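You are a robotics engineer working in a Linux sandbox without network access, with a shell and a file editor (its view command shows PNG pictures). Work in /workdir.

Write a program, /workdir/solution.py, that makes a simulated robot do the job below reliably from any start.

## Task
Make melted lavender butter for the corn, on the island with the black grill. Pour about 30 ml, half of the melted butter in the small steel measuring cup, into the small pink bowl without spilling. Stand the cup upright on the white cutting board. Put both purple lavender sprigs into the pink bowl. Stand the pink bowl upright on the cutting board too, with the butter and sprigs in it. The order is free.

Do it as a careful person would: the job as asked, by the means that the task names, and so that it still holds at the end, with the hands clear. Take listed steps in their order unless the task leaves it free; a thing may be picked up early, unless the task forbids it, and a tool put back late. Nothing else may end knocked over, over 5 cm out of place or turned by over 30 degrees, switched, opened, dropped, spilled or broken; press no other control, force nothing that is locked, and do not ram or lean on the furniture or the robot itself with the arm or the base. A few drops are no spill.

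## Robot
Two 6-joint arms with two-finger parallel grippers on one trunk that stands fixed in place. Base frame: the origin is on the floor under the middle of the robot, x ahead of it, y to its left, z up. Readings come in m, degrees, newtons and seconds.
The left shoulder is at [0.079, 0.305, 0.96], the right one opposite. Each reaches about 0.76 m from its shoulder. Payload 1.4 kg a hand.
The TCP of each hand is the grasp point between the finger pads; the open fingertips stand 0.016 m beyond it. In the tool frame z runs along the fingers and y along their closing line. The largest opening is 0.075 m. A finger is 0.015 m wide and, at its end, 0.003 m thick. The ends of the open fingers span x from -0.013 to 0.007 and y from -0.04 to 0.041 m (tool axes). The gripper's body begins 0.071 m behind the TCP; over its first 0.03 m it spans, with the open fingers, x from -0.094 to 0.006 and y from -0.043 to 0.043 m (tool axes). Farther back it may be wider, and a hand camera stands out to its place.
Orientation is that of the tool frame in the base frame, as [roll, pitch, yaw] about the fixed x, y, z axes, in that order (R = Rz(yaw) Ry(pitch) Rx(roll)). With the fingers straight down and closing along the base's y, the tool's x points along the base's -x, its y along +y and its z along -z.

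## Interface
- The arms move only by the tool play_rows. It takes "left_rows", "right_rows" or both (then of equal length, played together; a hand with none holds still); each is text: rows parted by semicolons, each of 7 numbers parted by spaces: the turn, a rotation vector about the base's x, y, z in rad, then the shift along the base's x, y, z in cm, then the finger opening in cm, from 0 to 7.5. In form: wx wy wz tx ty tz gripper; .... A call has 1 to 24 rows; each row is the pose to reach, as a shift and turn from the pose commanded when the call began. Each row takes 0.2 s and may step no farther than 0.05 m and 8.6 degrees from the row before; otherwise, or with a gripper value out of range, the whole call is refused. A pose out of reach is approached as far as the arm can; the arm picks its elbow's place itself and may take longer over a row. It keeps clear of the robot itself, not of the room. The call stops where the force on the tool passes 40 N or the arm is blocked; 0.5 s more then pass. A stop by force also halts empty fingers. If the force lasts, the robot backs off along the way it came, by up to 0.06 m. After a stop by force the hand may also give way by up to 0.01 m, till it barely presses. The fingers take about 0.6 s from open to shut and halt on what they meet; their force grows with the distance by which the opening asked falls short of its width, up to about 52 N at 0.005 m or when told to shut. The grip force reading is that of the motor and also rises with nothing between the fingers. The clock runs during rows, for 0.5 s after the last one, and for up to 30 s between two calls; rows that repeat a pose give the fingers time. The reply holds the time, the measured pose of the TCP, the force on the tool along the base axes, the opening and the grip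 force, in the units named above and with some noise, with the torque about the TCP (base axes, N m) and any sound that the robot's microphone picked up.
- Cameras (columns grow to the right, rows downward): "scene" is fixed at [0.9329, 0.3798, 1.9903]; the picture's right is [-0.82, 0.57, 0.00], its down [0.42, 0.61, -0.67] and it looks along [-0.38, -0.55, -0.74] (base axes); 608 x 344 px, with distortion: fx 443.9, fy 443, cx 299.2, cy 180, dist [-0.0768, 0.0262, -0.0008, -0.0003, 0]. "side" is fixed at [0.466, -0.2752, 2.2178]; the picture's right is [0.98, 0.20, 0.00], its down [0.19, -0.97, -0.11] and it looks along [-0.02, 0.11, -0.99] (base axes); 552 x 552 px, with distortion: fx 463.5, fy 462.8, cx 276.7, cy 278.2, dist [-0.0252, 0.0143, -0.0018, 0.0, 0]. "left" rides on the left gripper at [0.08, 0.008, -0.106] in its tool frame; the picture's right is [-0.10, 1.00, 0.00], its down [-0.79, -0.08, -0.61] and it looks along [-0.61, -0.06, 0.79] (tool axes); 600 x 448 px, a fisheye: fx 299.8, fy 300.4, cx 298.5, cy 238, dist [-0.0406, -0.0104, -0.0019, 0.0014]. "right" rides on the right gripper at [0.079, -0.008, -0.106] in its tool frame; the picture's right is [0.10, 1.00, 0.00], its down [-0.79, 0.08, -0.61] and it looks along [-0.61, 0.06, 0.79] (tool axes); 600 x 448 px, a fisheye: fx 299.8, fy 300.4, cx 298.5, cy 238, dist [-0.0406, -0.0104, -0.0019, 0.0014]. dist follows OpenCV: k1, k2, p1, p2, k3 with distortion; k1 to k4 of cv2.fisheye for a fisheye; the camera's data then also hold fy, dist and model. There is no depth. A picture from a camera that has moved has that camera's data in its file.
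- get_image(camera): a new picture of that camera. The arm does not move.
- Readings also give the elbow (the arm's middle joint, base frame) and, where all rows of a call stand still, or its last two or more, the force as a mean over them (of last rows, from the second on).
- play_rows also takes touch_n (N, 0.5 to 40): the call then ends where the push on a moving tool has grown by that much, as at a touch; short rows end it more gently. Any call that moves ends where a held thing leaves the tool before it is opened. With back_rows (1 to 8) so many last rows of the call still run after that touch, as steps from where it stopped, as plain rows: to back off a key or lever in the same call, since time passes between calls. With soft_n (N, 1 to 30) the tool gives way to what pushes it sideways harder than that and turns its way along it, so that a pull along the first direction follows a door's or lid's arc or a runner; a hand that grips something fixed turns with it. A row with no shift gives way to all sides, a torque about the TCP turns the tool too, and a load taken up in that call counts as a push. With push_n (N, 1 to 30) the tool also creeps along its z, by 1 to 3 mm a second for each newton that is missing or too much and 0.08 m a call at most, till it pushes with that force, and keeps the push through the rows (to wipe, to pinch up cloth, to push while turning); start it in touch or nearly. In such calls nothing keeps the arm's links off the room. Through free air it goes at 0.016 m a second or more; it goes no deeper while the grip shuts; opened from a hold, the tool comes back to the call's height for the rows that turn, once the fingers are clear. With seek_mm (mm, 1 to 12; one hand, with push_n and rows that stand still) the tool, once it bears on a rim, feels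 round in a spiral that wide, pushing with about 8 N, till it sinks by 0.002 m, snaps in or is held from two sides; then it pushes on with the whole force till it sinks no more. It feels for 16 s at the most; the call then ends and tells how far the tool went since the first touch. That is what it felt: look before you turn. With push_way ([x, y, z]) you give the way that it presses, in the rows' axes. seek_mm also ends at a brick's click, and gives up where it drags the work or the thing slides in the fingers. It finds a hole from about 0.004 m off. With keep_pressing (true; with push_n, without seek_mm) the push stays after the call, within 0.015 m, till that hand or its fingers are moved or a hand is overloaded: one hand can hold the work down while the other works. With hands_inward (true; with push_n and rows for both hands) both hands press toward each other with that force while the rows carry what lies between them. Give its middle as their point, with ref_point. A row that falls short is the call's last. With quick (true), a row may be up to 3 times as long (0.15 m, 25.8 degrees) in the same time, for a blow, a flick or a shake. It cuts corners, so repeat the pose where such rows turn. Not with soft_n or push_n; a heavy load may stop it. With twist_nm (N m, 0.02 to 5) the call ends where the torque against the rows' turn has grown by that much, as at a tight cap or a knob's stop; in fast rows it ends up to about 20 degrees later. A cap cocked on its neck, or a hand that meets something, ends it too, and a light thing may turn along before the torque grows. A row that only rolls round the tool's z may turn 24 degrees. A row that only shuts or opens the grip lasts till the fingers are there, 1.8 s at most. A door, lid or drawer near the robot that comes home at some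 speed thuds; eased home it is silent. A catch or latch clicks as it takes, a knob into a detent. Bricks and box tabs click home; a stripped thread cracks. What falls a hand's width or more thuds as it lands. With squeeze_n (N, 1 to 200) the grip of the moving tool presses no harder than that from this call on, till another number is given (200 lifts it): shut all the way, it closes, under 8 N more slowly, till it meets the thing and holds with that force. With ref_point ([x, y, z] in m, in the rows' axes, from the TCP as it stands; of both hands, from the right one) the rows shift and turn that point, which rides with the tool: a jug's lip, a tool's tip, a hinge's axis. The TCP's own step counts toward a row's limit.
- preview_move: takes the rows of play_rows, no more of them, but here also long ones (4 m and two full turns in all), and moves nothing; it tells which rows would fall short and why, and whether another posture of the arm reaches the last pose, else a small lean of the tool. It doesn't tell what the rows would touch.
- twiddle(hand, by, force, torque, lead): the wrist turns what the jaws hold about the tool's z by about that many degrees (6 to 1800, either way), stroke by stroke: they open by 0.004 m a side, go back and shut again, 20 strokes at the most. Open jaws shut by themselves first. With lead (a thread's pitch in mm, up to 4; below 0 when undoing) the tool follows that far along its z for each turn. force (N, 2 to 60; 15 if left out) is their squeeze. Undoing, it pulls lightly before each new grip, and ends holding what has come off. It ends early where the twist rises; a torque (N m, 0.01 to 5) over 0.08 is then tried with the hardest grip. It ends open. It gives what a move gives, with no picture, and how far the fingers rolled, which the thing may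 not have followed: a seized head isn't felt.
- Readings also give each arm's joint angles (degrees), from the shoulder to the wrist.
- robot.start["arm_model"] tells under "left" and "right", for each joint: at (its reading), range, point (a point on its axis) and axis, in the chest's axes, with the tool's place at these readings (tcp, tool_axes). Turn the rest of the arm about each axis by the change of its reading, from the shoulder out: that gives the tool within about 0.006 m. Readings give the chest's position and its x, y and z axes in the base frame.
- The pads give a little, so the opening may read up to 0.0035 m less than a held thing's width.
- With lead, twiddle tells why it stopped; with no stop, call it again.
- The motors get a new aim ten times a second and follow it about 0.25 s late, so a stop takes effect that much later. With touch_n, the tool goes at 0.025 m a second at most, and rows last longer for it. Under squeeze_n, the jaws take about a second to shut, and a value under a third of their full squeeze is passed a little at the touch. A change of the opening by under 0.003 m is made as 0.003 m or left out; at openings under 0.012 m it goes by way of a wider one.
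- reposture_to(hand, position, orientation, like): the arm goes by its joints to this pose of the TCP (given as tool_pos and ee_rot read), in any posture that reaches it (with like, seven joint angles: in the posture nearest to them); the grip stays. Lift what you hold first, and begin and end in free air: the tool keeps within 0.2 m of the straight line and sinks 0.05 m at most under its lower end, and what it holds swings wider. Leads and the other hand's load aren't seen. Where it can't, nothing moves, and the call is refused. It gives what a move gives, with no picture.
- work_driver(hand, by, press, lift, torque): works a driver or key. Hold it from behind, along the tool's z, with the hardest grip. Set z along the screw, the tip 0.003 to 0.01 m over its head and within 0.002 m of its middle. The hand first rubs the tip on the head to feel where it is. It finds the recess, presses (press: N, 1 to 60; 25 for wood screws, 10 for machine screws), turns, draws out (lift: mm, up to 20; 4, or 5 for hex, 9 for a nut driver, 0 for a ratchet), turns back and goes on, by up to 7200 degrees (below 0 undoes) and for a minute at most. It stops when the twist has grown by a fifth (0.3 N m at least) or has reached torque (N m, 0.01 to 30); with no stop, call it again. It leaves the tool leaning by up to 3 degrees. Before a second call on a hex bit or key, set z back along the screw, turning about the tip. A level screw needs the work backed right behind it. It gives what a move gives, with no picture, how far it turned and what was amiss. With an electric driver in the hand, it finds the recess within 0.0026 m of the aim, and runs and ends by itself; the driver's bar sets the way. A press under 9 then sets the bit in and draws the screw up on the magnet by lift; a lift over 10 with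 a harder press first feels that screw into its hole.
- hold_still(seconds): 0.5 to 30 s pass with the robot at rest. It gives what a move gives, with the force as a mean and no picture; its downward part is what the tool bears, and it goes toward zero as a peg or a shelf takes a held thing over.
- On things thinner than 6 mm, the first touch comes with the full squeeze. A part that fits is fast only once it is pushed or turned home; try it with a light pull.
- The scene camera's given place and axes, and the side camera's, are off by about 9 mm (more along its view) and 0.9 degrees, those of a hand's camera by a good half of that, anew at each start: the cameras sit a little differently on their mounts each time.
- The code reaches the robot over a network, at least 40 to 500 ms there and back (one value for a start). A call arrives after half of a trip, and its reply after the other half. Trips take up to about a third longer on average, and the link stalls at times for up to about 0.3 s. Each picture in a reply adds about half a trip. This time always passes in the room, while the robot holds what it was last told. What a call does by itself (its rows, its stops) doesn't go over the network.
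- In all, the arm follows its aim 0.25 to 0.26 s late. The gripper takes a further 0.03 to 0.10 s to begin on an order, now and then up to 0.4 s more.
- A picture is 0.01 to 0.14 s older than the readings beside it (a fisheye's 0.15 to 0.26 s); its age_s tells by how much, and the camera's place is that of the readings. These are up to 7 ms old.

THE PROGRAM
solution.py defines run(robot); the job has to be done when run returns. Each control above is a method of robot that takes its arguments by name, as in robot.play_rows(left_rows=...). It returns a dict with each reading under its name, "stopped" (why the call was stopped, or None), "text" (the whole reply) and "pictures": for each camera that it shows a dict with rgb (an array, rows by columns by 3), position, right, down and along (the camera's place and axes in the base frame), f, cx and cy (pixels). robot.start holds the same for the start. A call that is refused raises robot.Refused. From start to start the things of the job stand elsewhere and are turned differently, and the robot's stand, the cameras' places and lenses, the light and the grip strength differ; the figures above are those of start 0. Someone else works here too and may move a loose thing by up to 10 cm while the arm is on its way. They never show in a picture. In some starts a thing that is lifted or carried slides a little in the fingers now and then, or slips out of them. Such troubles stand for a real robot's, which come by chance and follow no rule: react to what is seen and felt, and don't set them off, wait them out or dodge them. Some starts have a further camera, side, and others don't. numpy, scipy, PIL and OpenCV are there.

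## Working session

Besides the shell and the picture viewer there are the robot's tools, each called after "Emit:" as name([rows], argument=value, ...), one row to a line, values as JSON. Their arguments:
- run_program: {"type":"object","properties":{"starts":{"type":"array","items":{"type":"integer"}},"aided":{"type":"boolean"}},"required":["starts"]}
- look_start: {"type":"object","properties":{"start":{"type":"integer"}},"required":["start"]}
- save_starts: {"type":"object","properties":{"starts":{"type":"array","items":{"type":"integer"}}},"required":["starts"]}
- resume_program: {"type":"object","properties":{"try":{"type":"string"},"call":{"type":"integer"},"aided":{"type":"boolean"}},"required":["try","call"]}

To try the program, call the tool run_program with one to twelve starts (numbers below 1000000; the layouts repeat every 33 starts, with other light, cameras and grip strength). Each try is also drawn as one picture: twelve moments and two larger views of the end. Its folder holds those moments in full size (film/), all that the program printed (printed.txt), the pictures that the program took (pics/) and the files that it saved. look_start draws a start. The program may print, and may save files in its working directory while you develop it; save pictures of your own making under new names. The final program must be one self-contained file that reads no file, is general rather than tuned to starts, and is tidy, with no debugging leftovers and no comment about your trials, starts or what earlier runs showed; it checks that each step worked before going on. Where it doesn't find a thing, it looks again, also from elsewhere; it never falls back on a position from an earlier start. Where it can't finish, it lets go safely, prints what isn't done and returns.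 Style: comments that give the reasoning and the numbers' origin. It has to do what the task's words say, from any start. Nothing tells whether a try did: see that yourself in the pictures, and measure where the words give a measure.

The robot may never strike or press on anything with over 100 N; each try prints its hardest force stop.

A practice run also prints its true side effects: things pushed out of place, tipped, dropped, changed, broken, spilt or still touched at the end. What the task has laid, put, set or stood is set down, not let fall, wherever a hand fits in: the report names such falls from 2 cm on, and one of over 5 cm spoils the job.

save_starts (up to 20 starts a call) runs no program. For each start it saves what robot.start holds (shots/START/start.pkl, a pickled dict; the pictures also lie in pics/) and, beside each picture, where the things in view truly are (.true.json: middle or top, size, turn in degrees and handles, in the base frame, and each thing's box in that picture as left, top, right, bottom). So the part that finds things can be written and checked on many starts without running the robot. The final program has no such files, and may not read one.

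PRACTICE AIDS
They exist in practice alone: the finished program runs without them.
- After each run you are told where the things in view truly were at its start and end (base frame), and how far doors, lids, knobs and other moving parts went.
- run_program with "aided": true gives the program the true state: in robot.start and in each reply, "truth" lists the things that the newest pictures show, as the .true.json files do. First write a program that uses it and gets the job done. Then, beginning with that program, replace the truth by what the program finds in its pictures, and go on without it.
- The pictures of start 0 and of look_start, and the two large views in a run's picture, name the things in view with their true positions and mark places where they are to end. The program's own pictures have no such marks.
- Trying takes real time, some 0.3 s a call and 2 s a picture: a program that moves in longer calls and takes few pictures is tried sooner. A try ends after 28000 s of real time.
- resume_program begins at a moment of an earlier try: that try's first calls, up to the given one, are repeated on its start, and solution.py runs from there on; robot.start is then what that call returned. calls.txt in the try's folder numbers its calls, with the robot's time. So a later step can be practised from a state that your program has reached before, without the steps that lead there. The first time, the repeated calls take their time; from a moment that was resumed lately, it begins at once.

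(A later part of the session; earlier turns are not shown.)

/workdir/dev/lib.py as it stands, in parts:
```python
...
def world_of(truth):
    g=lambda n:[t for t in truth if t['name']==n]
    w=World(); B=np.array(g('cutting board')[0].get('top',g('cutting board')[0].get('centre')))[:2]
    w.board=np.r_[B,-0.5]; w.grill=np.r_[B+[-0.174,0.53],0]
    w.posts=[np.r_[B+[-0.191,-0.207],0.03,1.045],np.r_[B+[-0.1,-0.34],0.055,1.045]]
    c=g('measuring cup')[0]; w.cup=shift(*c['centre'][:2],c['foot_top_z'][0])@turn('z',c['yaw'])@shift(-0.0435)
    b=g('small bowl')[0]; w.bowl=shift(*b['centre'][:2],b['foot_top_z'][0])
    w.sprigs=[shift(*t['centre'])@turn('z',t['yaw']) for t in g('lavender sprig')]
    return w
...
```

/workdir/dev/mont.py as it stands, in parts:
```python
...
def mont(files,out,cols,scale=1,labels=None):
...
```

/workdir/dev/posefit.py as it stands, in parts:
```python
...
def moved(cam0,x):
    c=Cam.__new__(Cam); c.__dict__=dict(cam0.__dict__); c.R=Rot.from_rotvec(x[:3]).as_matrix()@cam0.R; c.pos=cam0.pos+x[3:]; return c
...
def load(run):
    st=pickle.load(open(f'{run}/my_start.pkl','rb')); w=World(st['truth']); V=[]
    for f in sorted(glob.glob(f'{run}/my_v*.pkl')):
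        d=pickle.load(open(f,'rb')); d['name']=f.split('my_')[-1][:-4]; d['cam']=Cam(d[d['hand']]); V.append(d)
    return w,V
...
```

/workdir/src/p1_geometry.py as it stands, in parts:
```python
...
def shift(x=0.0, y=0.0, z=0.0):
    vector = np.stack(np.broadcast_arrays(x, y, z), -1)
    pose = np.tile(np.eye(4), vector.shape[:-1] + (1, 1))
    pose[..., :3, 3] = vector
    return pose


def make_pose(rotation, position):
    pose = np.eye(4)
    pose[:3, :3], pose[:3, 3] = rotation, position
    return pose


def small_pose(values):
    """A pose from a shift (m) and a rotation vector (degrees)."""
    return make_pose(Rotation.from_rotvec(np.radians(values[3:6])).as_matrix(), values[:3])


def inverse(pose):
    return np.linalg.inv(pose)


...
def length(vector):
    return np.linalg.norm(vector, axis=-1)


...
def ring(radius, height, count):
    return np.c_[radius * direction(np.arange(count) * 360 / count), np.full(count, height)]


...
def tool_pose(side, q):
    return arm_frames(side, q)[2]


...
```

```bash
cd /workdir/runs/008_start5; python3 ../../dev/mont.py /tmp/m1.png 3 1 my_00hover_right.png my_01down_right.png my_02shut_right.png my_03lift_right.png my_04over_right.png my_140b_right.png; python3 ../../dev/mont.py /tmp/m2.png 3 1 my_145b_right.png my_150b_right.png my_155b_right.png my_160b_right.png my_165b_right.png my_170b_right.png my_180b_right.png my_190b_right.png my_125b_right.png; cat ../../dev/zoom.py ../../dev/base.py ../../dev/mont.py
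```

```text
import sys; sys.path.insert(0,'dev')
from posefit import *
g,data=pickle.load(open('/tmp/fit.pkl','rb'))
def view(cam,c,half,S=440):
    f=c-cam.pos; D=np.linalg.norm(f); f/=D; r=np.cross(f,UP); r/=np.linalg.norm(r); dn=np.cross(f,r)
    a=np.linspace(-half,half,S); X,Y=np.meshgrid(a,a); P=c+X[...,None]*r+Y[...,None]*dn
    u=cam.pix(P).astype(np.float32); im=cv2.remap(cam.rgb[...,::-1],u[...,0],u[...,1],cv2.INTER_CUBIC)
    def pr(Q):
        v=Q-cam.pos; k=D/(v@f); return (np.c_[v@r*k,v@dn*k]/half+1)*(S-1)/2
    return im,pr,np.degrees(np.arcsin(-f[2])),D
if __name__=='__main__':
  out=[]
  for which in('bowl','cup'):
    L=[]
    for w,V in data:
        for d in V:
            if d['inl']<0.7 or 'b' in d['name']: continue
            cam=moved(d['cam'],d['x']); c=getattr(w,which); v=c-cam.pos; L.append((np.degrees(np.arcsin(-v[2]/np.linalg.norm(v))),np.linalg.norm(v),w,cam))
    L=[l for l in L if l[1]<0.3]; L.sort(key=lambda l:l[0]); 
    for el,D,w,cam in [L[i] for i in (0,2,len(L)//2,-1)]:
        c=getattr(w,which); im,pr,_,_=view(cam,c,0.09 if which=='bowl' else 0.07)
        prof=[(0.033,0.0),(0.045,0.012),(0.058,0.027),(0.067,0.044),(0.0715,0.06),(0.0728,0.074)] if which=='bowl' else [(0.034,0.0),(0.037,0.012),(0.037,0.03),(0.039,0.051)]
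        for r,z in prof:
            for x in pr(circ([c[0],c[1],0.92+z],r,40)[0]): cv2.circle(im,tuple(np.int32(x)),1,(255,0,0),-1)
        if which=='cup':
            n=np.cross(UP,w.hd)
            for a in (0.045,0.06,0.08,0.1,0.12):
                for b in(-0.009,0.009): cv2.circle(im,tuple(np.int32(pr(np.array([[c[0],c[1],0.971]])+a*w.hd+b*n)[0])),2,(0,0,255),-1)
        out.append(im)
  mont(out,'/tmp/a.png',4)
import numpy as np, cv2, pickle, time
from scipy.spatial.transform import Rotation as Rot
np.set_printoptions(precision=4,suppress=True,linewidth=170)
UP=np.array([0,0,1.0])
def rot(axis,deg):
    axis=np.asarray(axis,float)
    return Rot.from_rotvec(axis/np.linalg.norm(axis)*np.radians(deg)).as_matrix()
def Rx(d): return rot([1,0,0],d)
def Ry(d): return rot([0,1,0],d)
def Rz(d): return rot([0,0,1],d)
DOWN=np.diag([-1.,1,-1])
LO=np.array([-148,-88,2,-88,2,-118.]); HI=np.array([173,118,175,88,178,118.])
L1=0.264; FA=np.array([0.245,0.06]); L2=np.hypot(*FA); FA0=np.degrees(np.arctan2(FA[1],FA[0]))
def sgn(hand): return 1 if hand=='right' else -1
def fk(hand,q,full=False):
    s=sgn(hand); A=Rz(s*q[0]); o=np.array([0.06,-0.3*s,0.96])
    sh=o+A@[0.02,0,0]; el=sh+A@Ry(q[1])@[0,0,L1]; wr=el+A@Ry(q[1]+q[2]-90)@[FA[0],0,FA[1]]
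    B=A@Ry(q[1]+q[2]+q[3]-180); W=wr+B@[0,0,-0.074]
    R=B@Rx(-s*(q[4]-90))@Rz(-s*q[5])@DOWN
    p=W+R@[0.044,0,0.1663]
    return (p,R,sh,el,wr,W,B) if full else (p,R)
def ik(hand,p,R):
    """vectorised; returns q (...,6), nan if out of reach"""
    s=sgn(hand); p=np.asarray(p,float)
    W=p-R@np.array([0.044,0,0.1663])-[0.06,-0.3*s,0.96]
    az=np.arctan2(W[...,1],W[...,0]); c,n=np.cos(az)[...,None],np.sin(az)[...,None]
    M=R@DOWN
    M0=c*M[...,0,:]+n*M[...,1,:]; M1=-n*M[...,0,:]+c*M[...,1,:]; M2=M[...,2,:]
    cx=-np.arcsin(np.clip(M1[...,2],-1,1)); b=np.arctan2(M0[...,2],M2[...,2]); d=np.arctan2(M1[...,0],M1[...,1])
    r=np.hypot(W[...,0],W[...,1])-0.02+0.074*np.sin(b); z=W[...,2]+0.074*np.cos(b)
    D=np.hypot(r,z)
    with np.errstate(invalid='ignore'):
        a1=np.arccos((L1**2+D**2-L2**2)/(2*L1*D)); a2=np.arccos((L1**2+L2**2-D**2)/(2*L1*L2))
    q2=np.degrees(np.arctan2(r,z)-a1); q4=180-np.degrees(a2)+FA0
    return np.stack([s*np.degrees(az),q2,q4,np.degrees(b)+180-q2-q4,90-s*np.degrees(cx),-s*np.degrees(d)],-1)
def margin(q):
    return np.nan_to_num(np.minimum(q-LO,HI-q).min(-1),nan=-99)
def tool_R(az,tilt=0,roll=0,side=0):
    """fingers down, heading az, tilted forward by tilt, sideways by side, rolled by roll"""
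    return Rz(az)@Ry(-tilt)@Rx(side)@Rz(roll)@DOWN

class Cam:
    def __init__(s,d):
        s.d=d; s.rgb=d['rgb']; s.pos=np.array(d['position'],float)
        U,_,V=np.linalg.svd(np.array([d['right'],d['down'],d['along']]).T); s.R=U@V
        s.K=np.array([[d['f'],0,d['cx']],[0,d.get('fy',d['f']),d['cy']],[0,0,1.]]); s.D=np.array(d.get('dist',[0]*5),float); s.fish=d.get('model')=='fisheye'
    def pix(s,P):
        return s.pix_cam((np.asarray(P,float)-s.pos)@s.R)
    def pix_cam(s,c):
        x,y,z=c[...,0],c[...,1],c[...,2]
        if s.fish:
            r=np.hypot(x,y)+1e-12; t=np.arctan2(r,z); t=np.minimum(t,1.5); t2=t*t; k=s.D
            f=t*(1+t2*(k[0]+t2*(k[1]+t2*(k[2]+t2*k[3]))))/r; u,v=x*f,y*f
        else:
            z=np.maximum(z,1e-3); x,y=np.clip(x/z,-1.5,1.5),np.clip(y/z,-1.5,1.5); r2=x*x+y*y; k1,k2,p1,p2,k3=s.D
            f=1+r2*(k1+r2*(k2+r2*k3)); u=x*f+2*p1*x*y+p2*(r2+2*x*x); v=y*f+p1*(r2+2*y*y)+2*p2*x*y
        return np.stack([s.K[0,0]*u+s.K[0,2],s.K[1,1]*v+s.K[1,2]],-1)
    def ray_cam(s,uv):
        uv=np.asarray(uv,float); sh=uv.shape[:-1]; a=uv.reshape(-1,1,2)
        n=(cv2.fisheye.undistortPoints(a,s.K,s.D) if s.fish else cv2.undistortPoints(a,s.K,s.D)).reshape(-1,2)
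        d=np.c_[n,np.ones(len(n))]; d/=np.linalg.norm(d,axis=1)[:,None]
        return d.reshape(*sh,3)
    def ray(s,uv): return s.ray_cam(uv)@s.R.T
    def at(s,uv,z):
        d=s.ray(uv); return s.pos+d*((z-s.pos[2])/d[...,2])[...,None]

class Arm:
    def __init__(s,robot,hand):
        s.robot=robot; s.hand=hand; s.read(robot.start); s.grip=s.width*100; s.log=[]; s.grip=7.5 if s.width>0.07 else s.grip
    def read(s,r):
        h=s.hand; s.r=r
        s.p=np.array(r[h+'_tool_pos']); s.R=Rot.from_euler('xyz',r[h+'_ee_rot'],degrees=True).as_matrix()
        s.q=np.delete(np.array(r[h+'_joint angles']),2); s.width=r[h+'_width']; s.F=np.array(r[h+'_ft_force'])
        if r.get('truth'): s.truth=r['truth']
    def rows(s,poses,grip=None,**kw):
        """poses are absolute in reading terms, relative to the present reading"""
        if grip is not None: s.grip=grip
        p0,R0=s.p,s.R
        for i in range(0,len(poses),24):
            part=poses[i:i+24]
            txt=";".join(" ".join(f"{v:.5f}" for v in [*Rot.from_matrix(R@R0.T).as_rotvec(),*(100*(p-p0)),s.grip]) for p,R in part)
            r=s.robot.play_rows(**{s.hand+'_rows':txt},**kw); s.read(r)
            p0,R0=part[-1]
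            short=[f'{k}: {v}' for k,v in r.items() if 'out of reach' in k]
            if r['stopped'] or short:
                print('STOP',r['stopped'],short); return r
        return r
    def line(s,p,R=None,step=0.02,turn=5,**kw):
        R=s.R if R is None else R; p=np.array(p,float)
        w=Rot.from_matrix(R@s.R.T).as_rotvec()
        n=int(max(1,np.ceil(np.linalg.norm(p-s.p)/step),np.ceil(np.degrees(np.linalg.norm(w))/turn)))
        return s.rows([(s.p+(p-s.p)*k/n,Rot.from_rotvec(w*k/n).as_matrix()@s.R) for k in range(1,n+1)],**kw)
    def joints(s,p,R,step=0.035,turn=7,**kw):
        q1=ik(s.hand,p,R); assert margin(q1)>0,q1
        q0=s.q
        for n in range(1,100):
            P=[fk(s.hand,q0+(q1-q0)*k/n) for k in range(n+1)]
            if all(np.linalg.norm(a[0]-b[0])<step and np.degrees(Rot.from_matrix(a[1]@b[1].T).magnitude())<turn for a,b in zip(P,P[1:])): break
        return s.rows(P[1:],**kw)
    def snap(s,name,cams=None):
        out={'q':s.q,'p':s.p,'R':s.R,'width':s.width,'hand':s.hand,'F':s.F}
        for c in cams or [s.hand]:
            r=s.robot.get_image(camera=c); out[c]=r['pictures'][c]
            if r.get('truth'): out.setdefault('truth',[]).extend(r['truth'])
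            cv2.imwrite(f'my_{name}_{c}.png',out[c]['rgb'][...,::-1])
        pickle.dump(out,open(f'my_{name}.pkl','wb'))
        return out
def thing(robot,name):
    return [t for t in robot.start['truth'] if t['name']==name]
import sys,cv2,numpy as np
def mont(files,out,cols,scale=1,labels=None):
    ims=[cv2.imread(f) if isinstance(f,str) else f for f in files]
    ims=[cv2.resize(i,None,fx=scale,fy=scale,interpolation=cv2.INTER_AREA if scale<1 else cv2.INTER_CUBIC) for i in ims]
    h=max(i.shape[0] for i in ims); w=max(i.shape[1] for i in ims)
    rows=(len(ims)+cols-1)//cols
    M=np.zeros((rows*h,cols*w,3),np.uint8)
    for k,i in enumerate(ims):
        r,c=divmod(k,cols); M[r*h:r*h+i.shape[0],c*w:c*w+i.shape[1]]=i
        if labels: cv2.putText(M,str(labels[k]),(c*w+3,r*h+14),0,0.5,(0,255,255),1)
    cv2.imwrite(out,M)
if __name__=='__main__':
    mont(sys.argv[4:],sys.argv[1],int(sys.argv[2]),float(sys.argv[3]),[f.split('/')[-1][:-4] if 'shots' not in f else f.split('/')[1] for f in sys.argv[4:]])
```

View /tmp/m1.png

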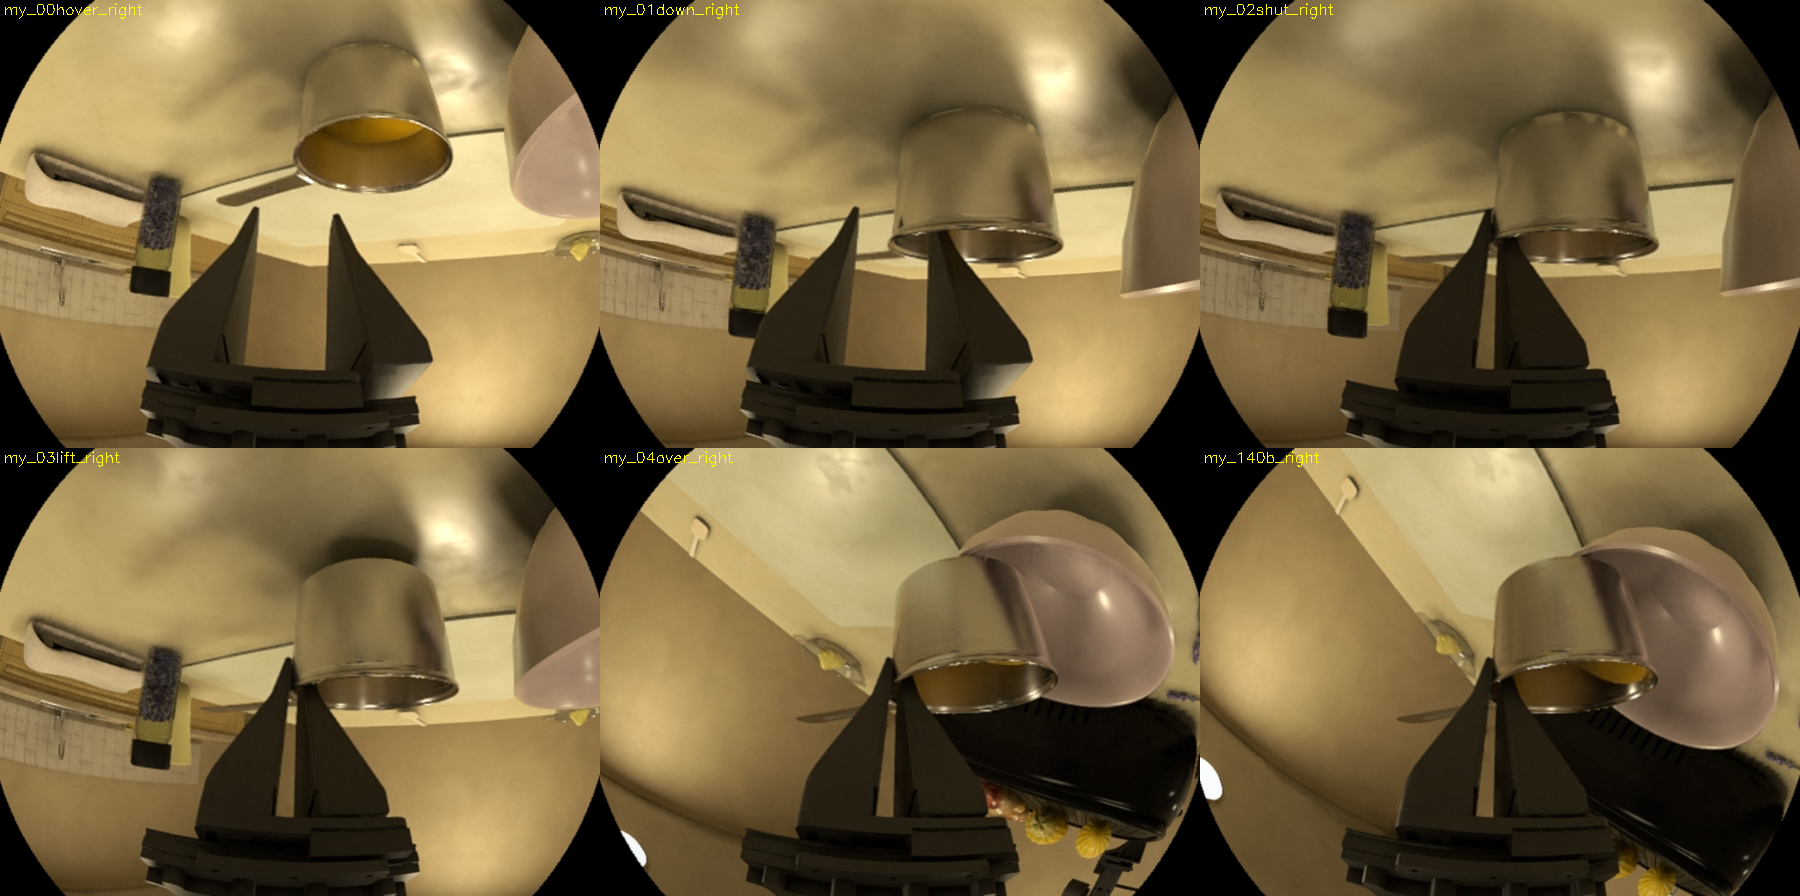

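View /tmp/m2.png

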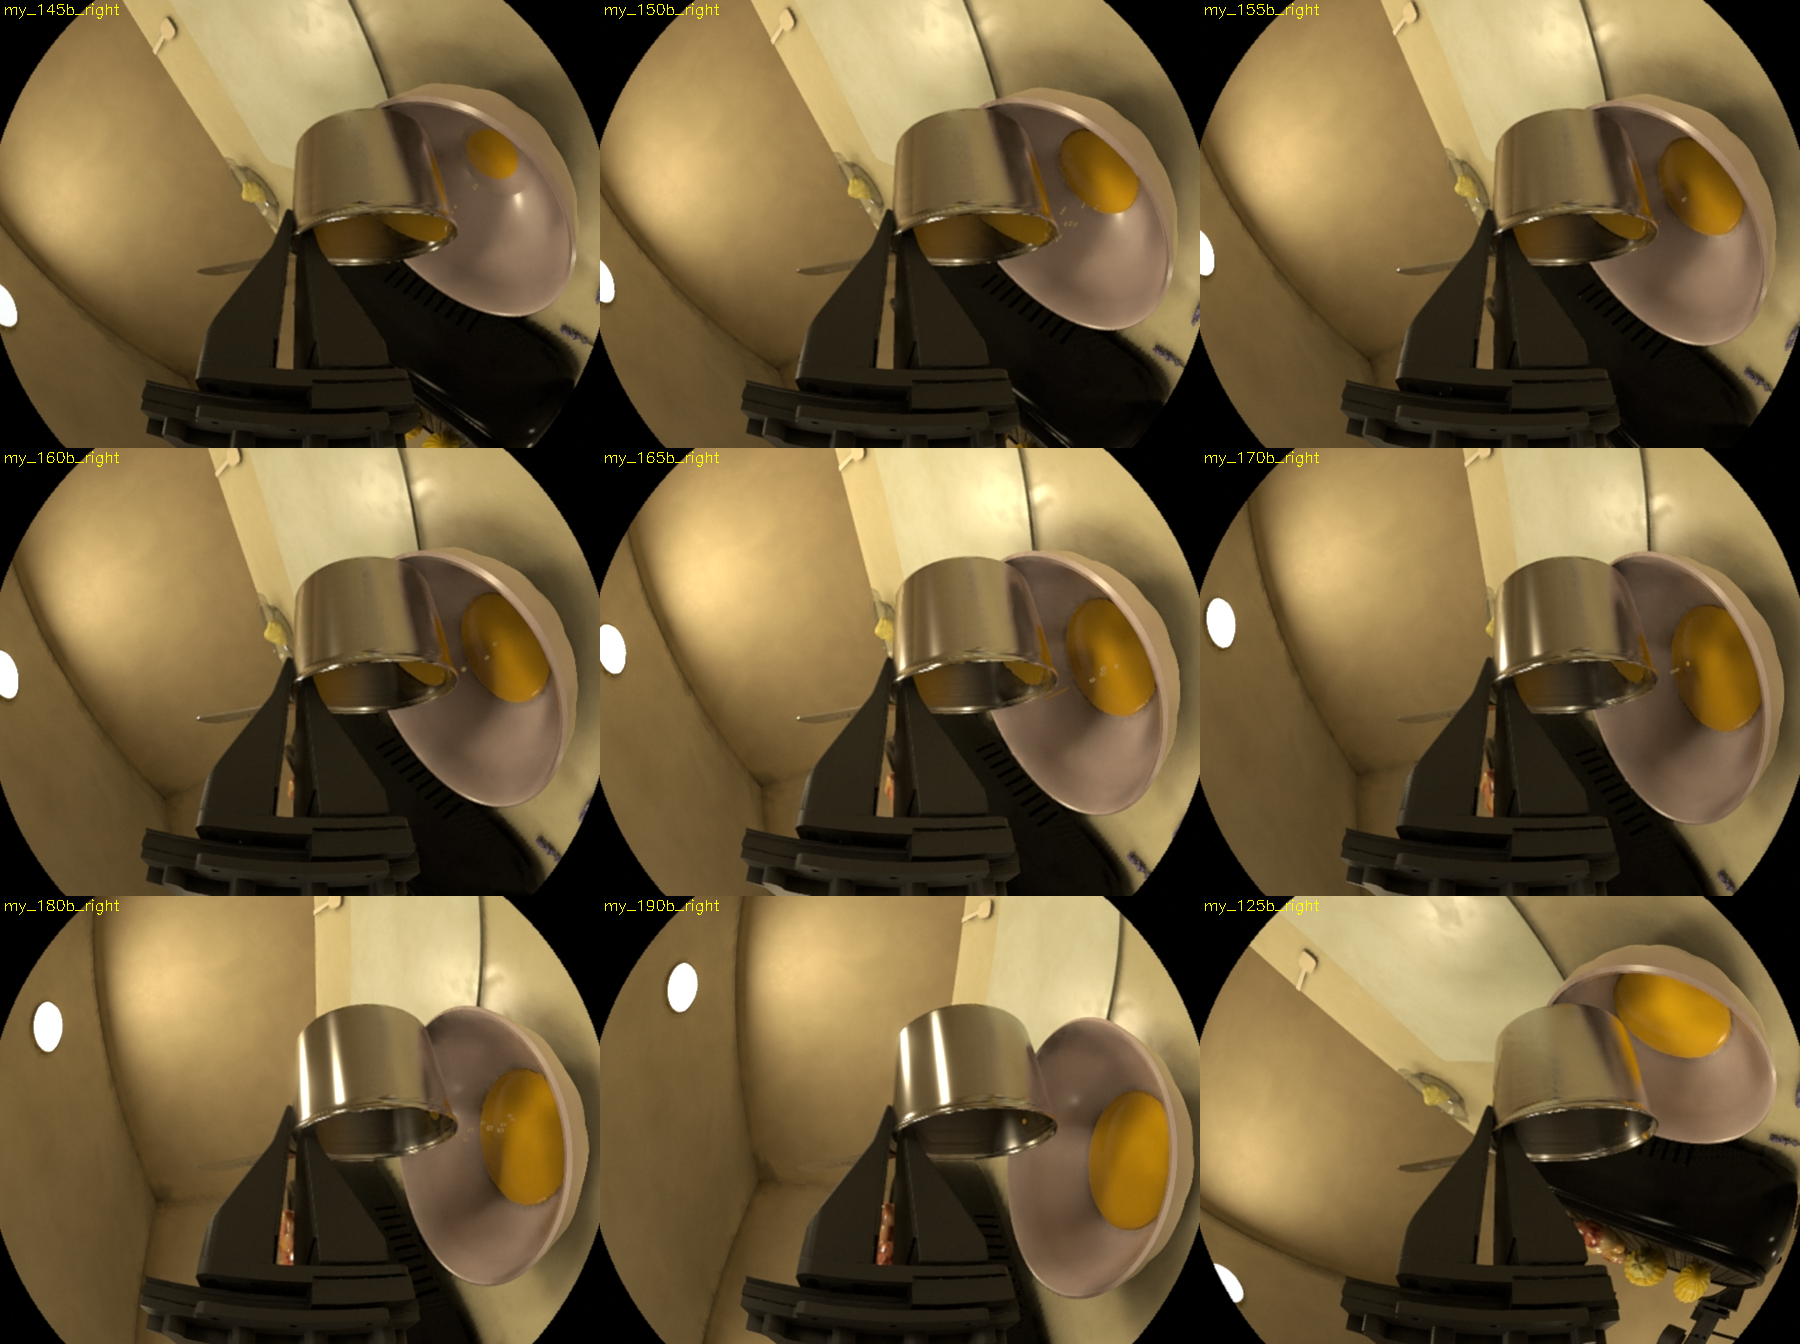

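```bash
cd /workdir; cat dev/posefit.py; cat dev/feas.py; ls runs/008_start5 | head -100 | tr '\n' ' '; cat runs/008_start5/*.txt | grep -i -E "ml|pour|spil" | head
```

```text
import sys,glob; sys.path.insert(0,'/workdir/dev')
from coll import *
from mont import mont
from scipy.optimize import least_squares
from scipy.ndimage import map_coordinates
def circ(c,r,n=60):
    a=np.linspace(0,2*np.pi,n,endpoint=False); return np.c_[c[0]+r*np.cos(a),c[1]+r*np.sin(a),c[2]+0*a],np.c_[-np.sin(a),np.cos(a),0*a]
def seg(a,b,n):
    a,b=np.array(a),np.array(b); return np.linspace(a,b,n),np.tile((b-a)/np.linalg.norm(b-a),(n,1))
def draw(im,cam,P,s,col=(0,255,0)):
    u=(cam.pix(P)+0.5)*s-0.5
    for x in u: cv2.circle(im,tuple(np.int32(np.clip(x,-1e4,1e4)*16)),12,col,-1,cv2.LINE_AA,4)
G0=dict(rb=0.0715,zb=0.992,rc=0.0375,zc=0.971,bx=0.15,by=0.25,yaw=-0.6,front=-0.42,far=0.45,right=-0.39)
def model(w,g):
    B=w.board; R=Rz(g['yaw']); c=lambda x,y:B+R@[x,y,0]; bx,by=g['bx'],g['by']
    L=[circ([*w.bowl[:2],g['zb']],g['rb'],70),circ([*w.cup[:2],g['zc']],g['rc'],50),
       seg(c(-bx,-by+.02),c(-bx,by-.02),40),seg(c(bx,-by+.02),c(bx,by-.02),20),seg(c(-bx+.02,-by),c(bx-.02,-by),15),seg(c(-bx+.02,by),c(bx-.02,by),15),
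       seg(B+[g['far'],-0.35,-0.006],B+[g['far'],0.5,-0.006],40),seg(B+[-0.38,g['right'],-0.008],B+[0.4,g['right'],-0.008],30)]
    return np.concatenate([l[0] for l in L]),np.concatenate([l[1] for l in L]),np.concatenate([[i]*len(l[0]) for i,l in enumerate(L)])
def moved(cam0,x):
    c=Cam.__new__(Cam); c.__dict__=dict(cam0.__dict__); c.R=Rot.from_rotvec(x[:3]).as_matrix()@cam0.R; c.pos=cam0.pos+x[3:]; return c
def feats(rgb):
    f=cv2.GaussianBlur(rgb.astype(np.float32),(0,0),0.8)+4; L=np.log(f)
    return L[...,0]-L[...,1],L[...,2]-L[...,1],L[...,1]
def blob(mask,u):
    n,l,st,c=cv2.connectedComponentsWithStats(cv2.morphologyEx(mask.astype(np.uint8),cv2.MORPH_OPEN,np.ones((5,5))))
    k=[i for i in range(1,n) if st[i,4]>150]
    if not k: return None
    i=min(k,key=lambda i:np.linalg.norm(c[i]-u)); return c[i] if np.linalg.norm(c[i]-u)<50 else None
def measure(cam,F,P,T,lab,rng):
    a,b,g=F; u=cam.pix(P); t=cam.pix(P+1e-4*T)-u; n=np.c_[t[:,1],-t[:,0]]; n/=np.linalg.norm(n,axis=1)[:,None]+1e-12
    s=np.arange(-rng-1,rng+1.01,0.5); U=u[:,None]+s[None,:,None]*n[:,None]
    pr=[map_coordinates(f,[U[...,1],U[...,0]],order=1,mode='nearest') for f in F]
    d=[(p[:,2:]-p[:,:-2]) for p in pr]; s=s[1:-1]
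    sc=np.sqrt((3*d[0])**2+(2*d[1])**2+d[2]**2)
    sc[lab==1]=np.abs(d[1][lab==1])
    k=np.argmax(sc*np.exp(-0.5*(s/rng)**2),1).clip(1,len(s)-2); i=np.arange(len(k))
    y0,y1,y2=sc[i,k-1],sc[i,k],sc[i,k+1]; off=s[k]+0.5*np.clip(0.5*(y0-y2)/(y0-2*y1+y2-1e-9),-1,1)
    ok=(u[:,0]>3)&(u[:,0]<596)&(u[:,1]>3)&(u[:,1]<330)&(np.hypot(u[:,0]-298,u[:,1]-238)<305)&(y1>0.02)&(pr[2].min(1)>np.log(45))
    return u+off[:,None]*n,n,ok
def fitview(cam0,w,g,x=None):
    F=feats(cam0.rgb); P,T,lab=model(w,g)
    if x is None:
        a,b,_=F; X=np.array([w.bowl+[0,0,0.02],w.cup+[0,0,0.026]]); u=cam0.pix(X)
        tb=np.median(b[:200,150:450]); ta=np.median(a[:200,150:450])
        obs=[blob((b>tb+0.1)&(a>ta+0.03)&(F[2]>np.log(60)),u[0]),blob((b<tb-0.45)&(F[2]>np.log(45)),u[1])]
        k=[i for i in(0,1) if obs[i] is not None]
        x=least_squares(lambda x:np.r_[np.ravel([moved(cam0,x).pix(X[i])-obs[i] for i in k])/3,x[:3]/0.05,x[3:]/0.01],np.zeros(6)).x
        R=(10,8,6,4,3,2)
    else: R=(3,2)
    for rng in R:
        m,n,ok=measure(moved(cam0,x),F,P,T,lab,rng)
        r=least_squares(lambda x:np.r_[((moved(cam0,x).pix(P[ok])-m[ok])*n[ok]).sum(1),x[:3]/0.1,x[3:]/0.03],x,loss='cauchy',f_scale=max(0.5,rng/5),x_scale=0.01); x=r.x
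    res=r.fun[:-6]
    return x,(m,n,ok),np.mean(np.abs(res)<0.7),ok.sum()
def load(run):
    st=pickle.load(open(f'{run}/my_start.pkl','rb')); w=World(st['truth']); V=[]
    for f in sorted(glob.glob(f'{run}/my_v*.pkl')):
        d=pickle.load(open(f,'rb')); d['name']=f.split('my_')[-1][:-4]; d['cam']=Cam(d[d['hand']]); V.append(d)
    return w,V
if __name__=='__main__':
    g=dict(G0); keys=['rb','zb','rc','zc','bx','by','yaw','far','right']; data=[load(r) for r in sys.argv[1:]]
    for it in range(5):
        allv=[]
        for w,V in data:
            for d in V:
                d['x'],d['m'],d['inl'],d['n']=fitview(d['cam'],w,g,None if it<3 else d['x'])
                if d['inl']>0.35: allv.append((w,d))
        # joint refinement with poses eliminated
        H=np.zeros((len(keys),)*2); bvec=np.zeros(len(keys))
        for w,d in allv:
            m,n,ok=d['m']
            def f(z):
                gg=dict(g); 
                for k,v in zip(keys,z[6:]): gg[k]=g[k]+v*(100 if k=='yaw' else 1)
                return ((moved(d['cam'],d['x']+z[:6]).pix(model(w,gg)[0][ok])-m[ok])*n[ok]).sum(1)
            r=f(np.zeros(6+len(keys))); J=np.array([(f(e*1e-5)-r)/1e-5 for e in np.eye(6+len(keys))]).T; W=1/(1+(r/0.7)**2)
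            A=J.T@(J*W[:,None]); b=J.T@(W*r); Ai=np.linalg.inv(A[:6,:6]+np.eye(6)*100)
            H+=A[6:,6:]-A[6:,:6]@Ai@A[:6,6:]; bvec+=b[6:]-A[6:,:6]@Ai@b[:6]
        dz=-np.linalg.solve(H+np.eye(len(keys))*1e3,bvec)*1.5
        for k,v in zip(keys,dz): g[k]+=v*(100 if k=='yaw' else 1)
        print(len(allv),np.mean([d['inl'] for w,d in allv]).round(2),{k:round(float(v),4) for k,v in g.items()})
    pickle.dump((g,data),open('/tmp/fit.pkl','wb'))
    out=[]
    for w,V in data:
        for d in V[:2]:
            im=cv2.resize(d['cam'].rgb[:300,:,::-1],None,fx=1.5,fy=1.5,interpolation=cv2.INTER_CUBIC); draw(im,moved(d['cam'],d['x']),model(w,g)[0],1.5); out.append(im)
    mont(out,'/tmp/a.png',2)
from lib import *
class FakeRobot:
    def __init__(s,n): s.start=pickle.load(open(f'{ROOT}/shots/{n}/start.pkl','rb'))
def setup(n):
    w=world_of(truth_of(n)); hand='left' if w.board[1]>0.2 else 'right'
    return w,Arm(FakeRobot(n),hand,w)
if __name__=='__main__':
  for n in range(33):
    t0=time.time(); w,arm=setup(n); cup=w.cup
    around,pitch,facing=grid(np.arange(-180,180,15),[10,20,30,40,50],[0,180])
    G=wall_grasps(0.037,CUP_HEIGHT-0.006,0,around,pitch,facing); T=cup@G
    q=arm.solve(np.stack([T,hover_over(T,cup,0)],1))
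    room=arm.room(q,STRADDLE,tips_touch=('cup',)).min(1)
    ks=np.where(room>0.008)[0]; w.cup=None; res=[]
    for k in ks:
        held=inverse(G[k]); sp,tw,r=best_pours(arm,held,w.bowl)
        if not len(r) or r[0]<0.008: continue
        pl,r2,ins=best_places(arm,held,CUP_BALLS,0.039)
        if not len(r2): continue
        res.append((min(room[k],r[0],r2[0]),k,sp[0],tw[0],room[k],r[0],r2[0],ins[0]))
    res.sort(reverse=True)
    f=heading(cup[:2,3]-shoulder(arm.side)[:2])
    if res:
        m,k,sp,tw,a,b,c,ins=res[0]
        print(n,len(ks),sum(r[0]>0.01 for r in res),f'handle rel {wrap(heading(cup[:2,0])-f):.0f} pinch rel {wrap(around[k]+heading(cup[:2,0])-f):.0f} pitch {pitch[k]} spout-pinch {wrap(sp-around[k]):.0f} towards {tw}',np.round([a,b,c,ins],3),f'{time.time()-t0:.1f}s')
    else: print(n,len(ks),'NONE')
calls.txt film film.png my_00hover.pkl my_00hover_right.png my_01down.pkl my_01down_right.png my_02shut.pkl my_02shut_right.png my_03lift.pkl my_03lift_right.png my_04over.pkl my_04over_right.png my_04over_side.png my_125a.pkl my_125a_right.png my_125b.pkl my_125b_right.png my_125b_scene.png my_125b_side.png my_140a.pkl my_140a_right.png my_140b.pkl my_140b_right.png my_140b_scene.png my_140b_side.png my_145a.pkl my_145a_right.png my_145b.pkl my_145b_right.png my_145b_scene.png my_145b_side.png my_150a.pkl my_150a_right.png my_150b.pkl my_150b_right.png my_150b_scene.png my_150b_side.png my_155a.pkl my_155a_right.png my_155b.pkl my_155b_right.png my_155b_scene.png my_155b_side.png my_160a.pkl my_160a_right.png my_160b.pkl my_160b_right.png my_160b_scene.png my_160b_side.png my_165a.pkl my_165a_right.png my_165b.pkl my_165b_right.png my_165b_scene.png my_165b_side.png my_170a.pkl my_170a_right.png my_170b.pkl my_170b_right.png my_170b_scene.png my_170b_side.png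 my_180a.pkl my_180a_right.png my_180b.pkl my_180b_right.png my_180b_scene.png my_180b_side.png my_190a.pkl my_190a_right.png my_190b.pkl my_190b_right.png my_190b_scene.png my_190b_side.png my_20above.pkl my_20above_right.png my_21set.pkl my_21set_right.png my_22open.pkl my_22open_right.png pics printed.txt solution.py 
```

```bash
cd /workdir; ls /tmp/fit.pkl; cat > /tmp/v1.py <<'E'
import sys; sys.path.insert(0,'/workdir/dev')
from posefit import *
g,data=pickle.load(open('/tmp/fit.pkl','rb'))
print(g)
out=[]
for which,z,half in(('bowl',0.9936,0.095),('cup',0.971,0.06)):
  for w,V in data:
    L=[]
    for d in V:
        if d['inl']<0.6 or 'b' in d['name']: continue
        cam=moved(d['cam'],d['x']); c=getattr(w,which); v=c-cam.pos; L.append((np.degrees(np.arcsin(-v[2]/np.linalg.norm(v))),np.linalg.norm(v),cam))
    L.sort(key=lambda l:l[0])
    for el,D,cam in [L[i] for i in (0,len(L)//2,-1)]:
        c=getattr(w,which); a=np.linspace(-half,half,300); X,Y=np.meshgrid(a,a)
        f=(c-cam.pos)*[1,1,0]; f/=np.linalg.norm(f); r=np.cross(f,UP)
        P=np.array([c[0],c[1],z])+X[...,None]*r-Y[...,None]*f
        u=cam.pix(P).astype(np.float32); im=cv2.remap(cam.rgb[...,::-1],u[...,0],u[...,1],cv2.INTER_CUBIC)
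        cv2.putText(im,f'{el:.0f} {D:.2f}',(3,14),0,0.5,(0,0,255),1); out.append(im)
mont(out,'/tmp/a.png',6)
E
python3 /tmp/v1.py
```

```text
/tmp/fit.pkl
{'rb': np.float64(0.07280963052247108), 'zb': np.float64(0.9935805128508148), 'rc': np.float64(0.03593560699328029), 'zc': np.float64(0.9708134550093507), 'bx': np.float64(0.1500078168451203), 'by': np.float64(0.2547919934297131), 'yaw': np.float64(-0.5314806542137953), 'front': -0.42, 'far': np.float64(0.4373840716100493), 'right': np.float64(-0.4117790381344496)}
```

View /tmp/a.png

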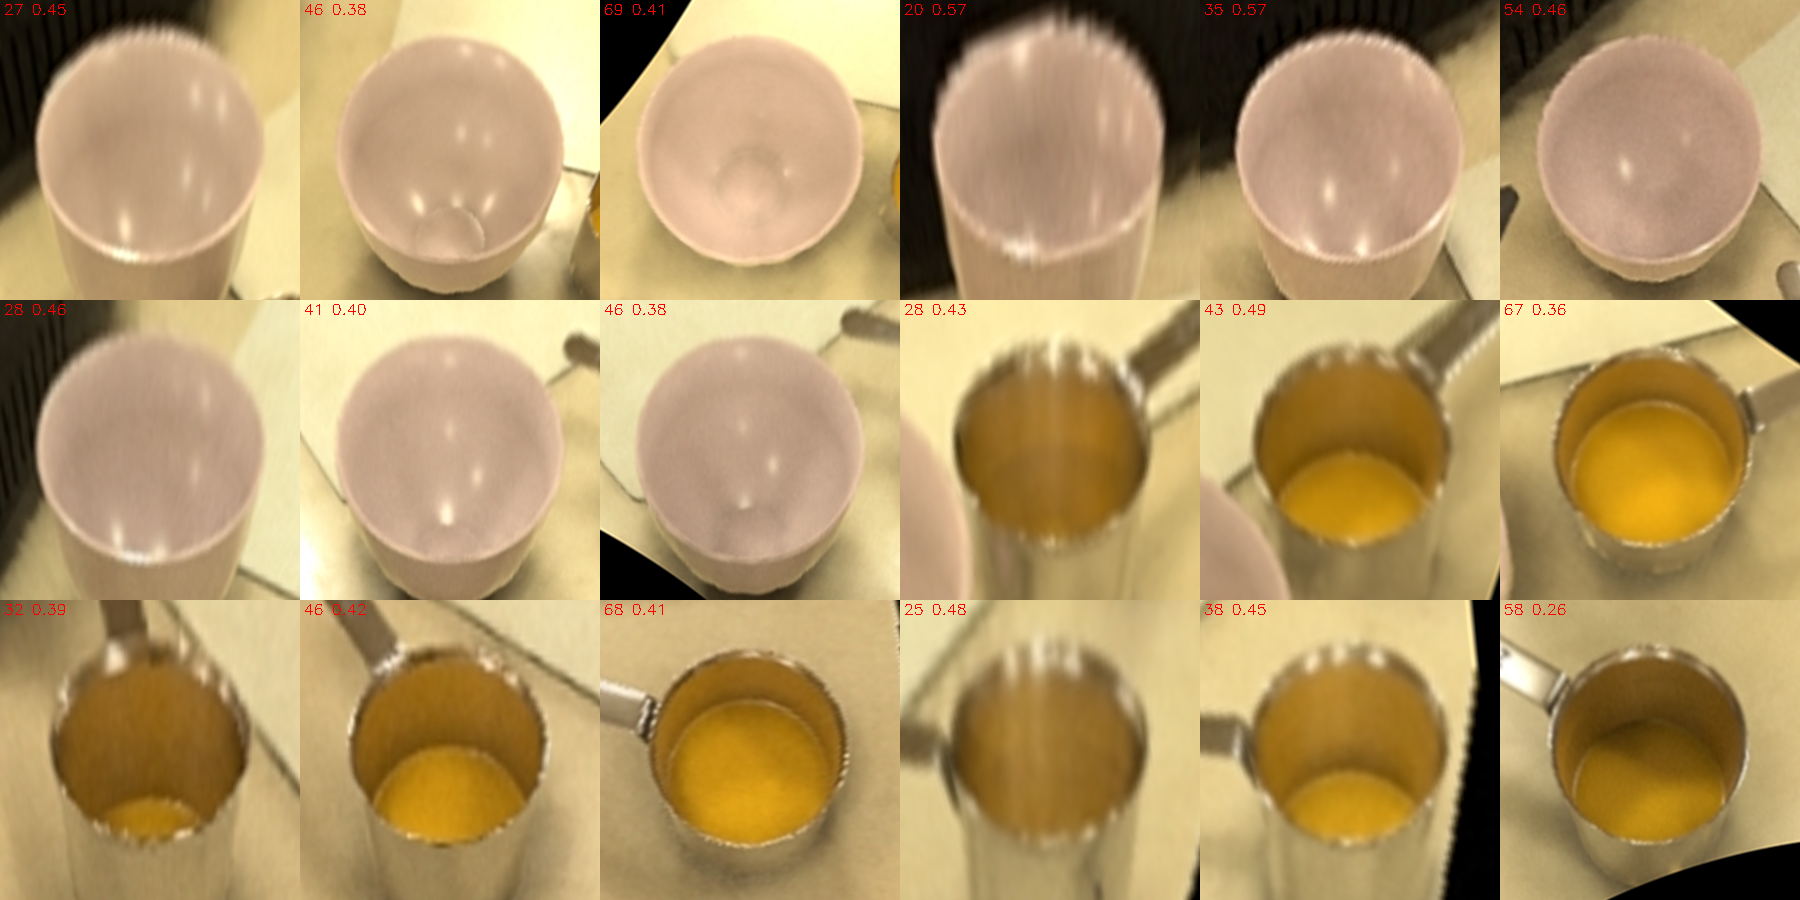

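```bash
cd /workdir; cat > src/p4a_view.py <<'E'


# ---------------------------------------------------------------------------------------------
# Pictures. Colours are taken as logarithms, so that a change of light or a colour cast only
# adds a constant: "red" is log(R/G), "blue" is log(B/G) and "light" is log(G).
# ---------------------------------------------------------------------------------------------
RED, BLUE, LIGHT = 0, 1, 2


class View:
    """A picture with the pose of its camera (x to the right, y down, z along the view)."""

    def __init__(self, picture):
        axes = np.array([picture["right"], picture["down"], picture["along"]], float).T
        self.pose = make_pose(Rotation.from_matrix(axes).as_matrix(), picture["position"])
        self.focal = np.array([picture["f"], picture.get("fy", picture["f"])])
        self.centre = np.array([picture["cx"], picture["cy"]])
        self.fisheye = picture.get("model") == "fisheye"
        self.lens = np.array(picture.get("dist", np.zeros(5)), float)
        self.rgb = picture["rgb"]
        logs = np.log(cv2.GaussianBlur(self.rgb.astype(np.float32), (0, 0), 0.7) + 6)
        self.colours = np.dstack([logs[..., 0] - logs[..., 1], logs[..., 2] - logs[..., 1],
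                                  logs[..., 1]])

    def project(self, points):
        """The pixels of points that are given in the camera's frame."""
        if self.fisheye:
            off = length(points[..., :2]) + 1e-12
            angle = np.minimum(np.arctan2(off, points[..., 2]), 1.4)
            scale = angle * np.polyval(np.r_[self.lens[::-1], 1], angle**2) / off
            return points[..., :2] * scale[..., None] * self.focal + self.centre
        flat = np.clip(points[..., :2] / np.maximum(points[..., 2:], 1e-3), -1.2, 1.2)
        k1, k2, p1, p2, k3 = self.lens
        square = (flat**2).sum(-1, keepdims=True)
        bent = (flat * (np.polyval([k3, k2, k1, 1], square) + 2 * (flat @ [p2, p1])[..., None])
                + square * [p2, p1])
        return bent * self.focal + self.centre

    def pixels(self, points, pose=None):
        pose = self.pose if pose is None else pose
        return self.project((np.asarray(points) - pose[:3, 3]) @ pose[:3, :3])

    def rays(self, pixels):
        """Unit vectors, in the camera's frame, along which these pixels look."""
        flat = ((np.asarray(pixels, float) - self.centre) / self.focal).reshape(-1, 1, 2)
        undo = cv2.fisheye.undistortPoints if self.fisheye else cv2.undistortPoints
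        rays = np.c_[undo(flat, np.eye(3), self.lens)[:, 0], np.ones(len(flat))]
        return (rays / length(rays)[:, None]).reshape(np.shape(pixels)[:-1] + (3,))

    def on_level(self, pixels, height):
        """The points at that height which these pixels show."""
        rays = self.rays(pixels) @ self.pose[:3, :3].T
        return self.pose[:3, 3] + rays * ((height - self.pose[2, 3]) / rays[..., 2:])

    def sample(self, pixels):
        """The three colours at these pixels."""
        where = [pixels[..., 1], pixels[..., 0]]
        return np.stack([map_coordinates(self.colours[..., k], where, order=1, mode="nearest")
                         for k in range(3)], -1)
E
cat > /tmp/v2.py <<'E'
import sys; sys.path.insert(0,'/workdir/dev')
from lib import *
from mont import mont
R='/workdir/runs/008_start5/'
def edge(v,u,n,rng,w):
    s=np.arange(-rng-1,rng+1.01,0.5); C=v.sample(u[:,None]+s[None,:,None]*n[:,None])
    d=C[:,:-4]-C[:,4:]; sc=w(d,C); s=s[2:-2]
    k=np.argmax(sc,1).clip(1,len(s)-2); i=np.arange(len(k)); y0,y1,y2=sc[i,k-1],sc[i,k],sc[i,k+1]
    off=s[k]+0.5*np.clip(0.5*(y0-y2)/(y0-2*y1+y2-1e-9),-1,1)
    return u+off[:,None]*n,y1,C
def circ(v,pose,r,z,N=120):
    P=ring(r,z,N)+B; u=v.pixels(P,pose); t=np.roll(u,-1,0)-np.roll(u,1,0); n=np.c_[t[:,1],-t[:,0]]; n/=length(n)[:,None]
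    n*=np.sign(((u-u.mean(0))*n).sum(1))[:,None]; return u,n
out=[]; x=np.zeros(6); res={}
for name in ['140b','145a','145b','150a','150b','155a','155b','160a','160b','165a','165b','170a','170b','180a','180b','190a','190b','125b']:
    d=pickle.load(open(R+f'my_{name}.pkl','rb')); v=View(d['right'])
    b=[t for t in d['truth'] if t['name']=='small bowl'][0]; B=np.r_[b['centre'][:2],0.92]
    c=[t for t in d['truth'] if t['name']=='measuring cup'][0]
    P0=tool_pose(1,d['q']+d['offsets'])@inverse(d['T'])@v.pose
    mv=lambda x: shift(*x[:3])@P0@small_pose(np.r_[0,0,0,x[3:]])
    if name=='125b': x=x0
    for rng in (10,8,5,3,2):
        u,n=circ(v,mv(x),0.0728,0.0736); m,s,C=edge(v,u,n,rng,lambda d,C:3*d[...,1]+2*d[...,0]+d[...,2])
        ok=(s>0.1)&(u[:,0]>385)&(u[:,0]<597)&~((u[:,0]<462)&(u[:,1]<268))
        x=least_squares(lambda x:np.r_[((circ(v,mv(x),0.0728,0.0736)[0]-m)*n).sum(1)[ok],x[:3]/0.02,x[3:]/0.3],x,loss='cauchy',f_scale=max(.5,rng/5),x_scale=[.001]*3+[.3]*3).x
    if name=='140b': x0=x
    v.pose=mv(x); im=cv2.resize(v.rgb[60:360,350:600,::-1],None,fx=1.5,fy=1.5,interpolation=cv2.INTER_CUBIC)
    dr=lambda U,col:[cv2.circle(im,tuple(np.int32(((p-[350,60]+.5)*1.5-.5)*16)),10,col,-1,cv2.LINE_AA,4) for p in U]
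    dr(circ(v,v.pose,0.0728,0.0736)[0],(255,0,0))
    mask=((v.colours[...,1]<-0.9)&(v.colours[...,0]>0.2)).astype(np.uint8); mask[:,:458]=0
    nn,l,st,cc=cv2.connectedComponentsWithStats(mask) if name!='125b' else cv2.connectedComponentsWithStats(((v.colours[...,1]<-0.9)&(v.colours[...,0]>0.2)).astype(np.uint8))
    if nn>1 and st[1:,4].max()>300:
        k=1+np.argmax(st[1:,4]); cont=max(cv2.findContours((l==k).astype(np.uint8),cv2.RETR_EXTERNAL,cv2.CHAIN_APPROX_NONE)[0],key=len)[:,0].astype(float)
        n=cont-cc[k]; n/=length(n)[:,None]
        s=np.arange(-4,4.01,.25); U=cont[:,None]+s[None,:,None]*n[:,None]; Bc=map_coordinates(v.rgb[...,2].astype(float),[U[...,1],U[...,0]],order=1)
        fr=(Bc-Bc[:,:1])/(Bc[:,-1:]-Bc[:,:1]+1e-6); m=cont+n*(4-0.25*np.clip(fr,0,1).sum(1))[:,None]
        ok=(length(v.on_level(m,0.9936)[:,:2]-B[:2])<0.064)&(m[:,0]>461)
        f=lambda y:length(v.on_level(m[ok],0.92+y[1])[:,:2]-B[:2]-y[2:])-y[0]
        y=least_squares(lambda y:np.r_[f(y),y[2:]*10],[0.04,0.015,0,0],loss='cauchy',f_scale=0.0005); dr(m[ok],(0,255,0))
        print(name,c['tilt'],'r,z',np.round(y.x*1000,1),'rms',np.round(np.median(np.abs(f(y.x)))*1000,2),ok.sum(),'x',np.round(x*[1000,1000,1000,1,1,1],1))
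    if 'b' in name: out.append(im)
mont(out,'/tmp/a.png',5)
E
python3 /tmp/v2.py
```

```text
Traceback (most recent call last):
  File "/tmp/v2.py", line 39, in <module>
    y=least_squares(lambda y:np.r_[f(y),y[2:]*10],[0.04,0.015,0,0],loss='cauchy',f_scale=0.0005); dr(m[ok],(0,255,0))
  File "/tmp/v2.py", line 39, in <lambda>
    y=least_squares(lambda y:np.r_[f(y),y[2:]*10],[0.04,0.015,0,0],loss='cauchy',f_scale=0.0005); dr(m[ok],(0,255,0))
                                   ~^^^
  File "/tmp/v2.py", line 38, in <lambda>
    f=lambda y:length(v.on_level(m[ok],0.92+y[1])[:,:2]-B[:2]-y[2:])-y[0]
                      ~~~~~~~~~~^^^^^^^^^^^^^^^^^
  File "/workdir/src/p4a_view.py", line 52, in on_level
    rays = self.rays(pixels) @ self.pose[:3, :3].T
           ~~~~~~~~~^^^^^^^^
  File "/workdir/src/p4a_view.py", line 47, in rays
    rays = np.c_[undo(flat, np.eye(3), self.lens)[:, 0], np.ones(len(flat))]
                 ~~~~~~~~~~~~~~~~~~~~~~~~~~~~~~~~^^^^^^
TypeError: 'NoneType' object is not subscriptable
```

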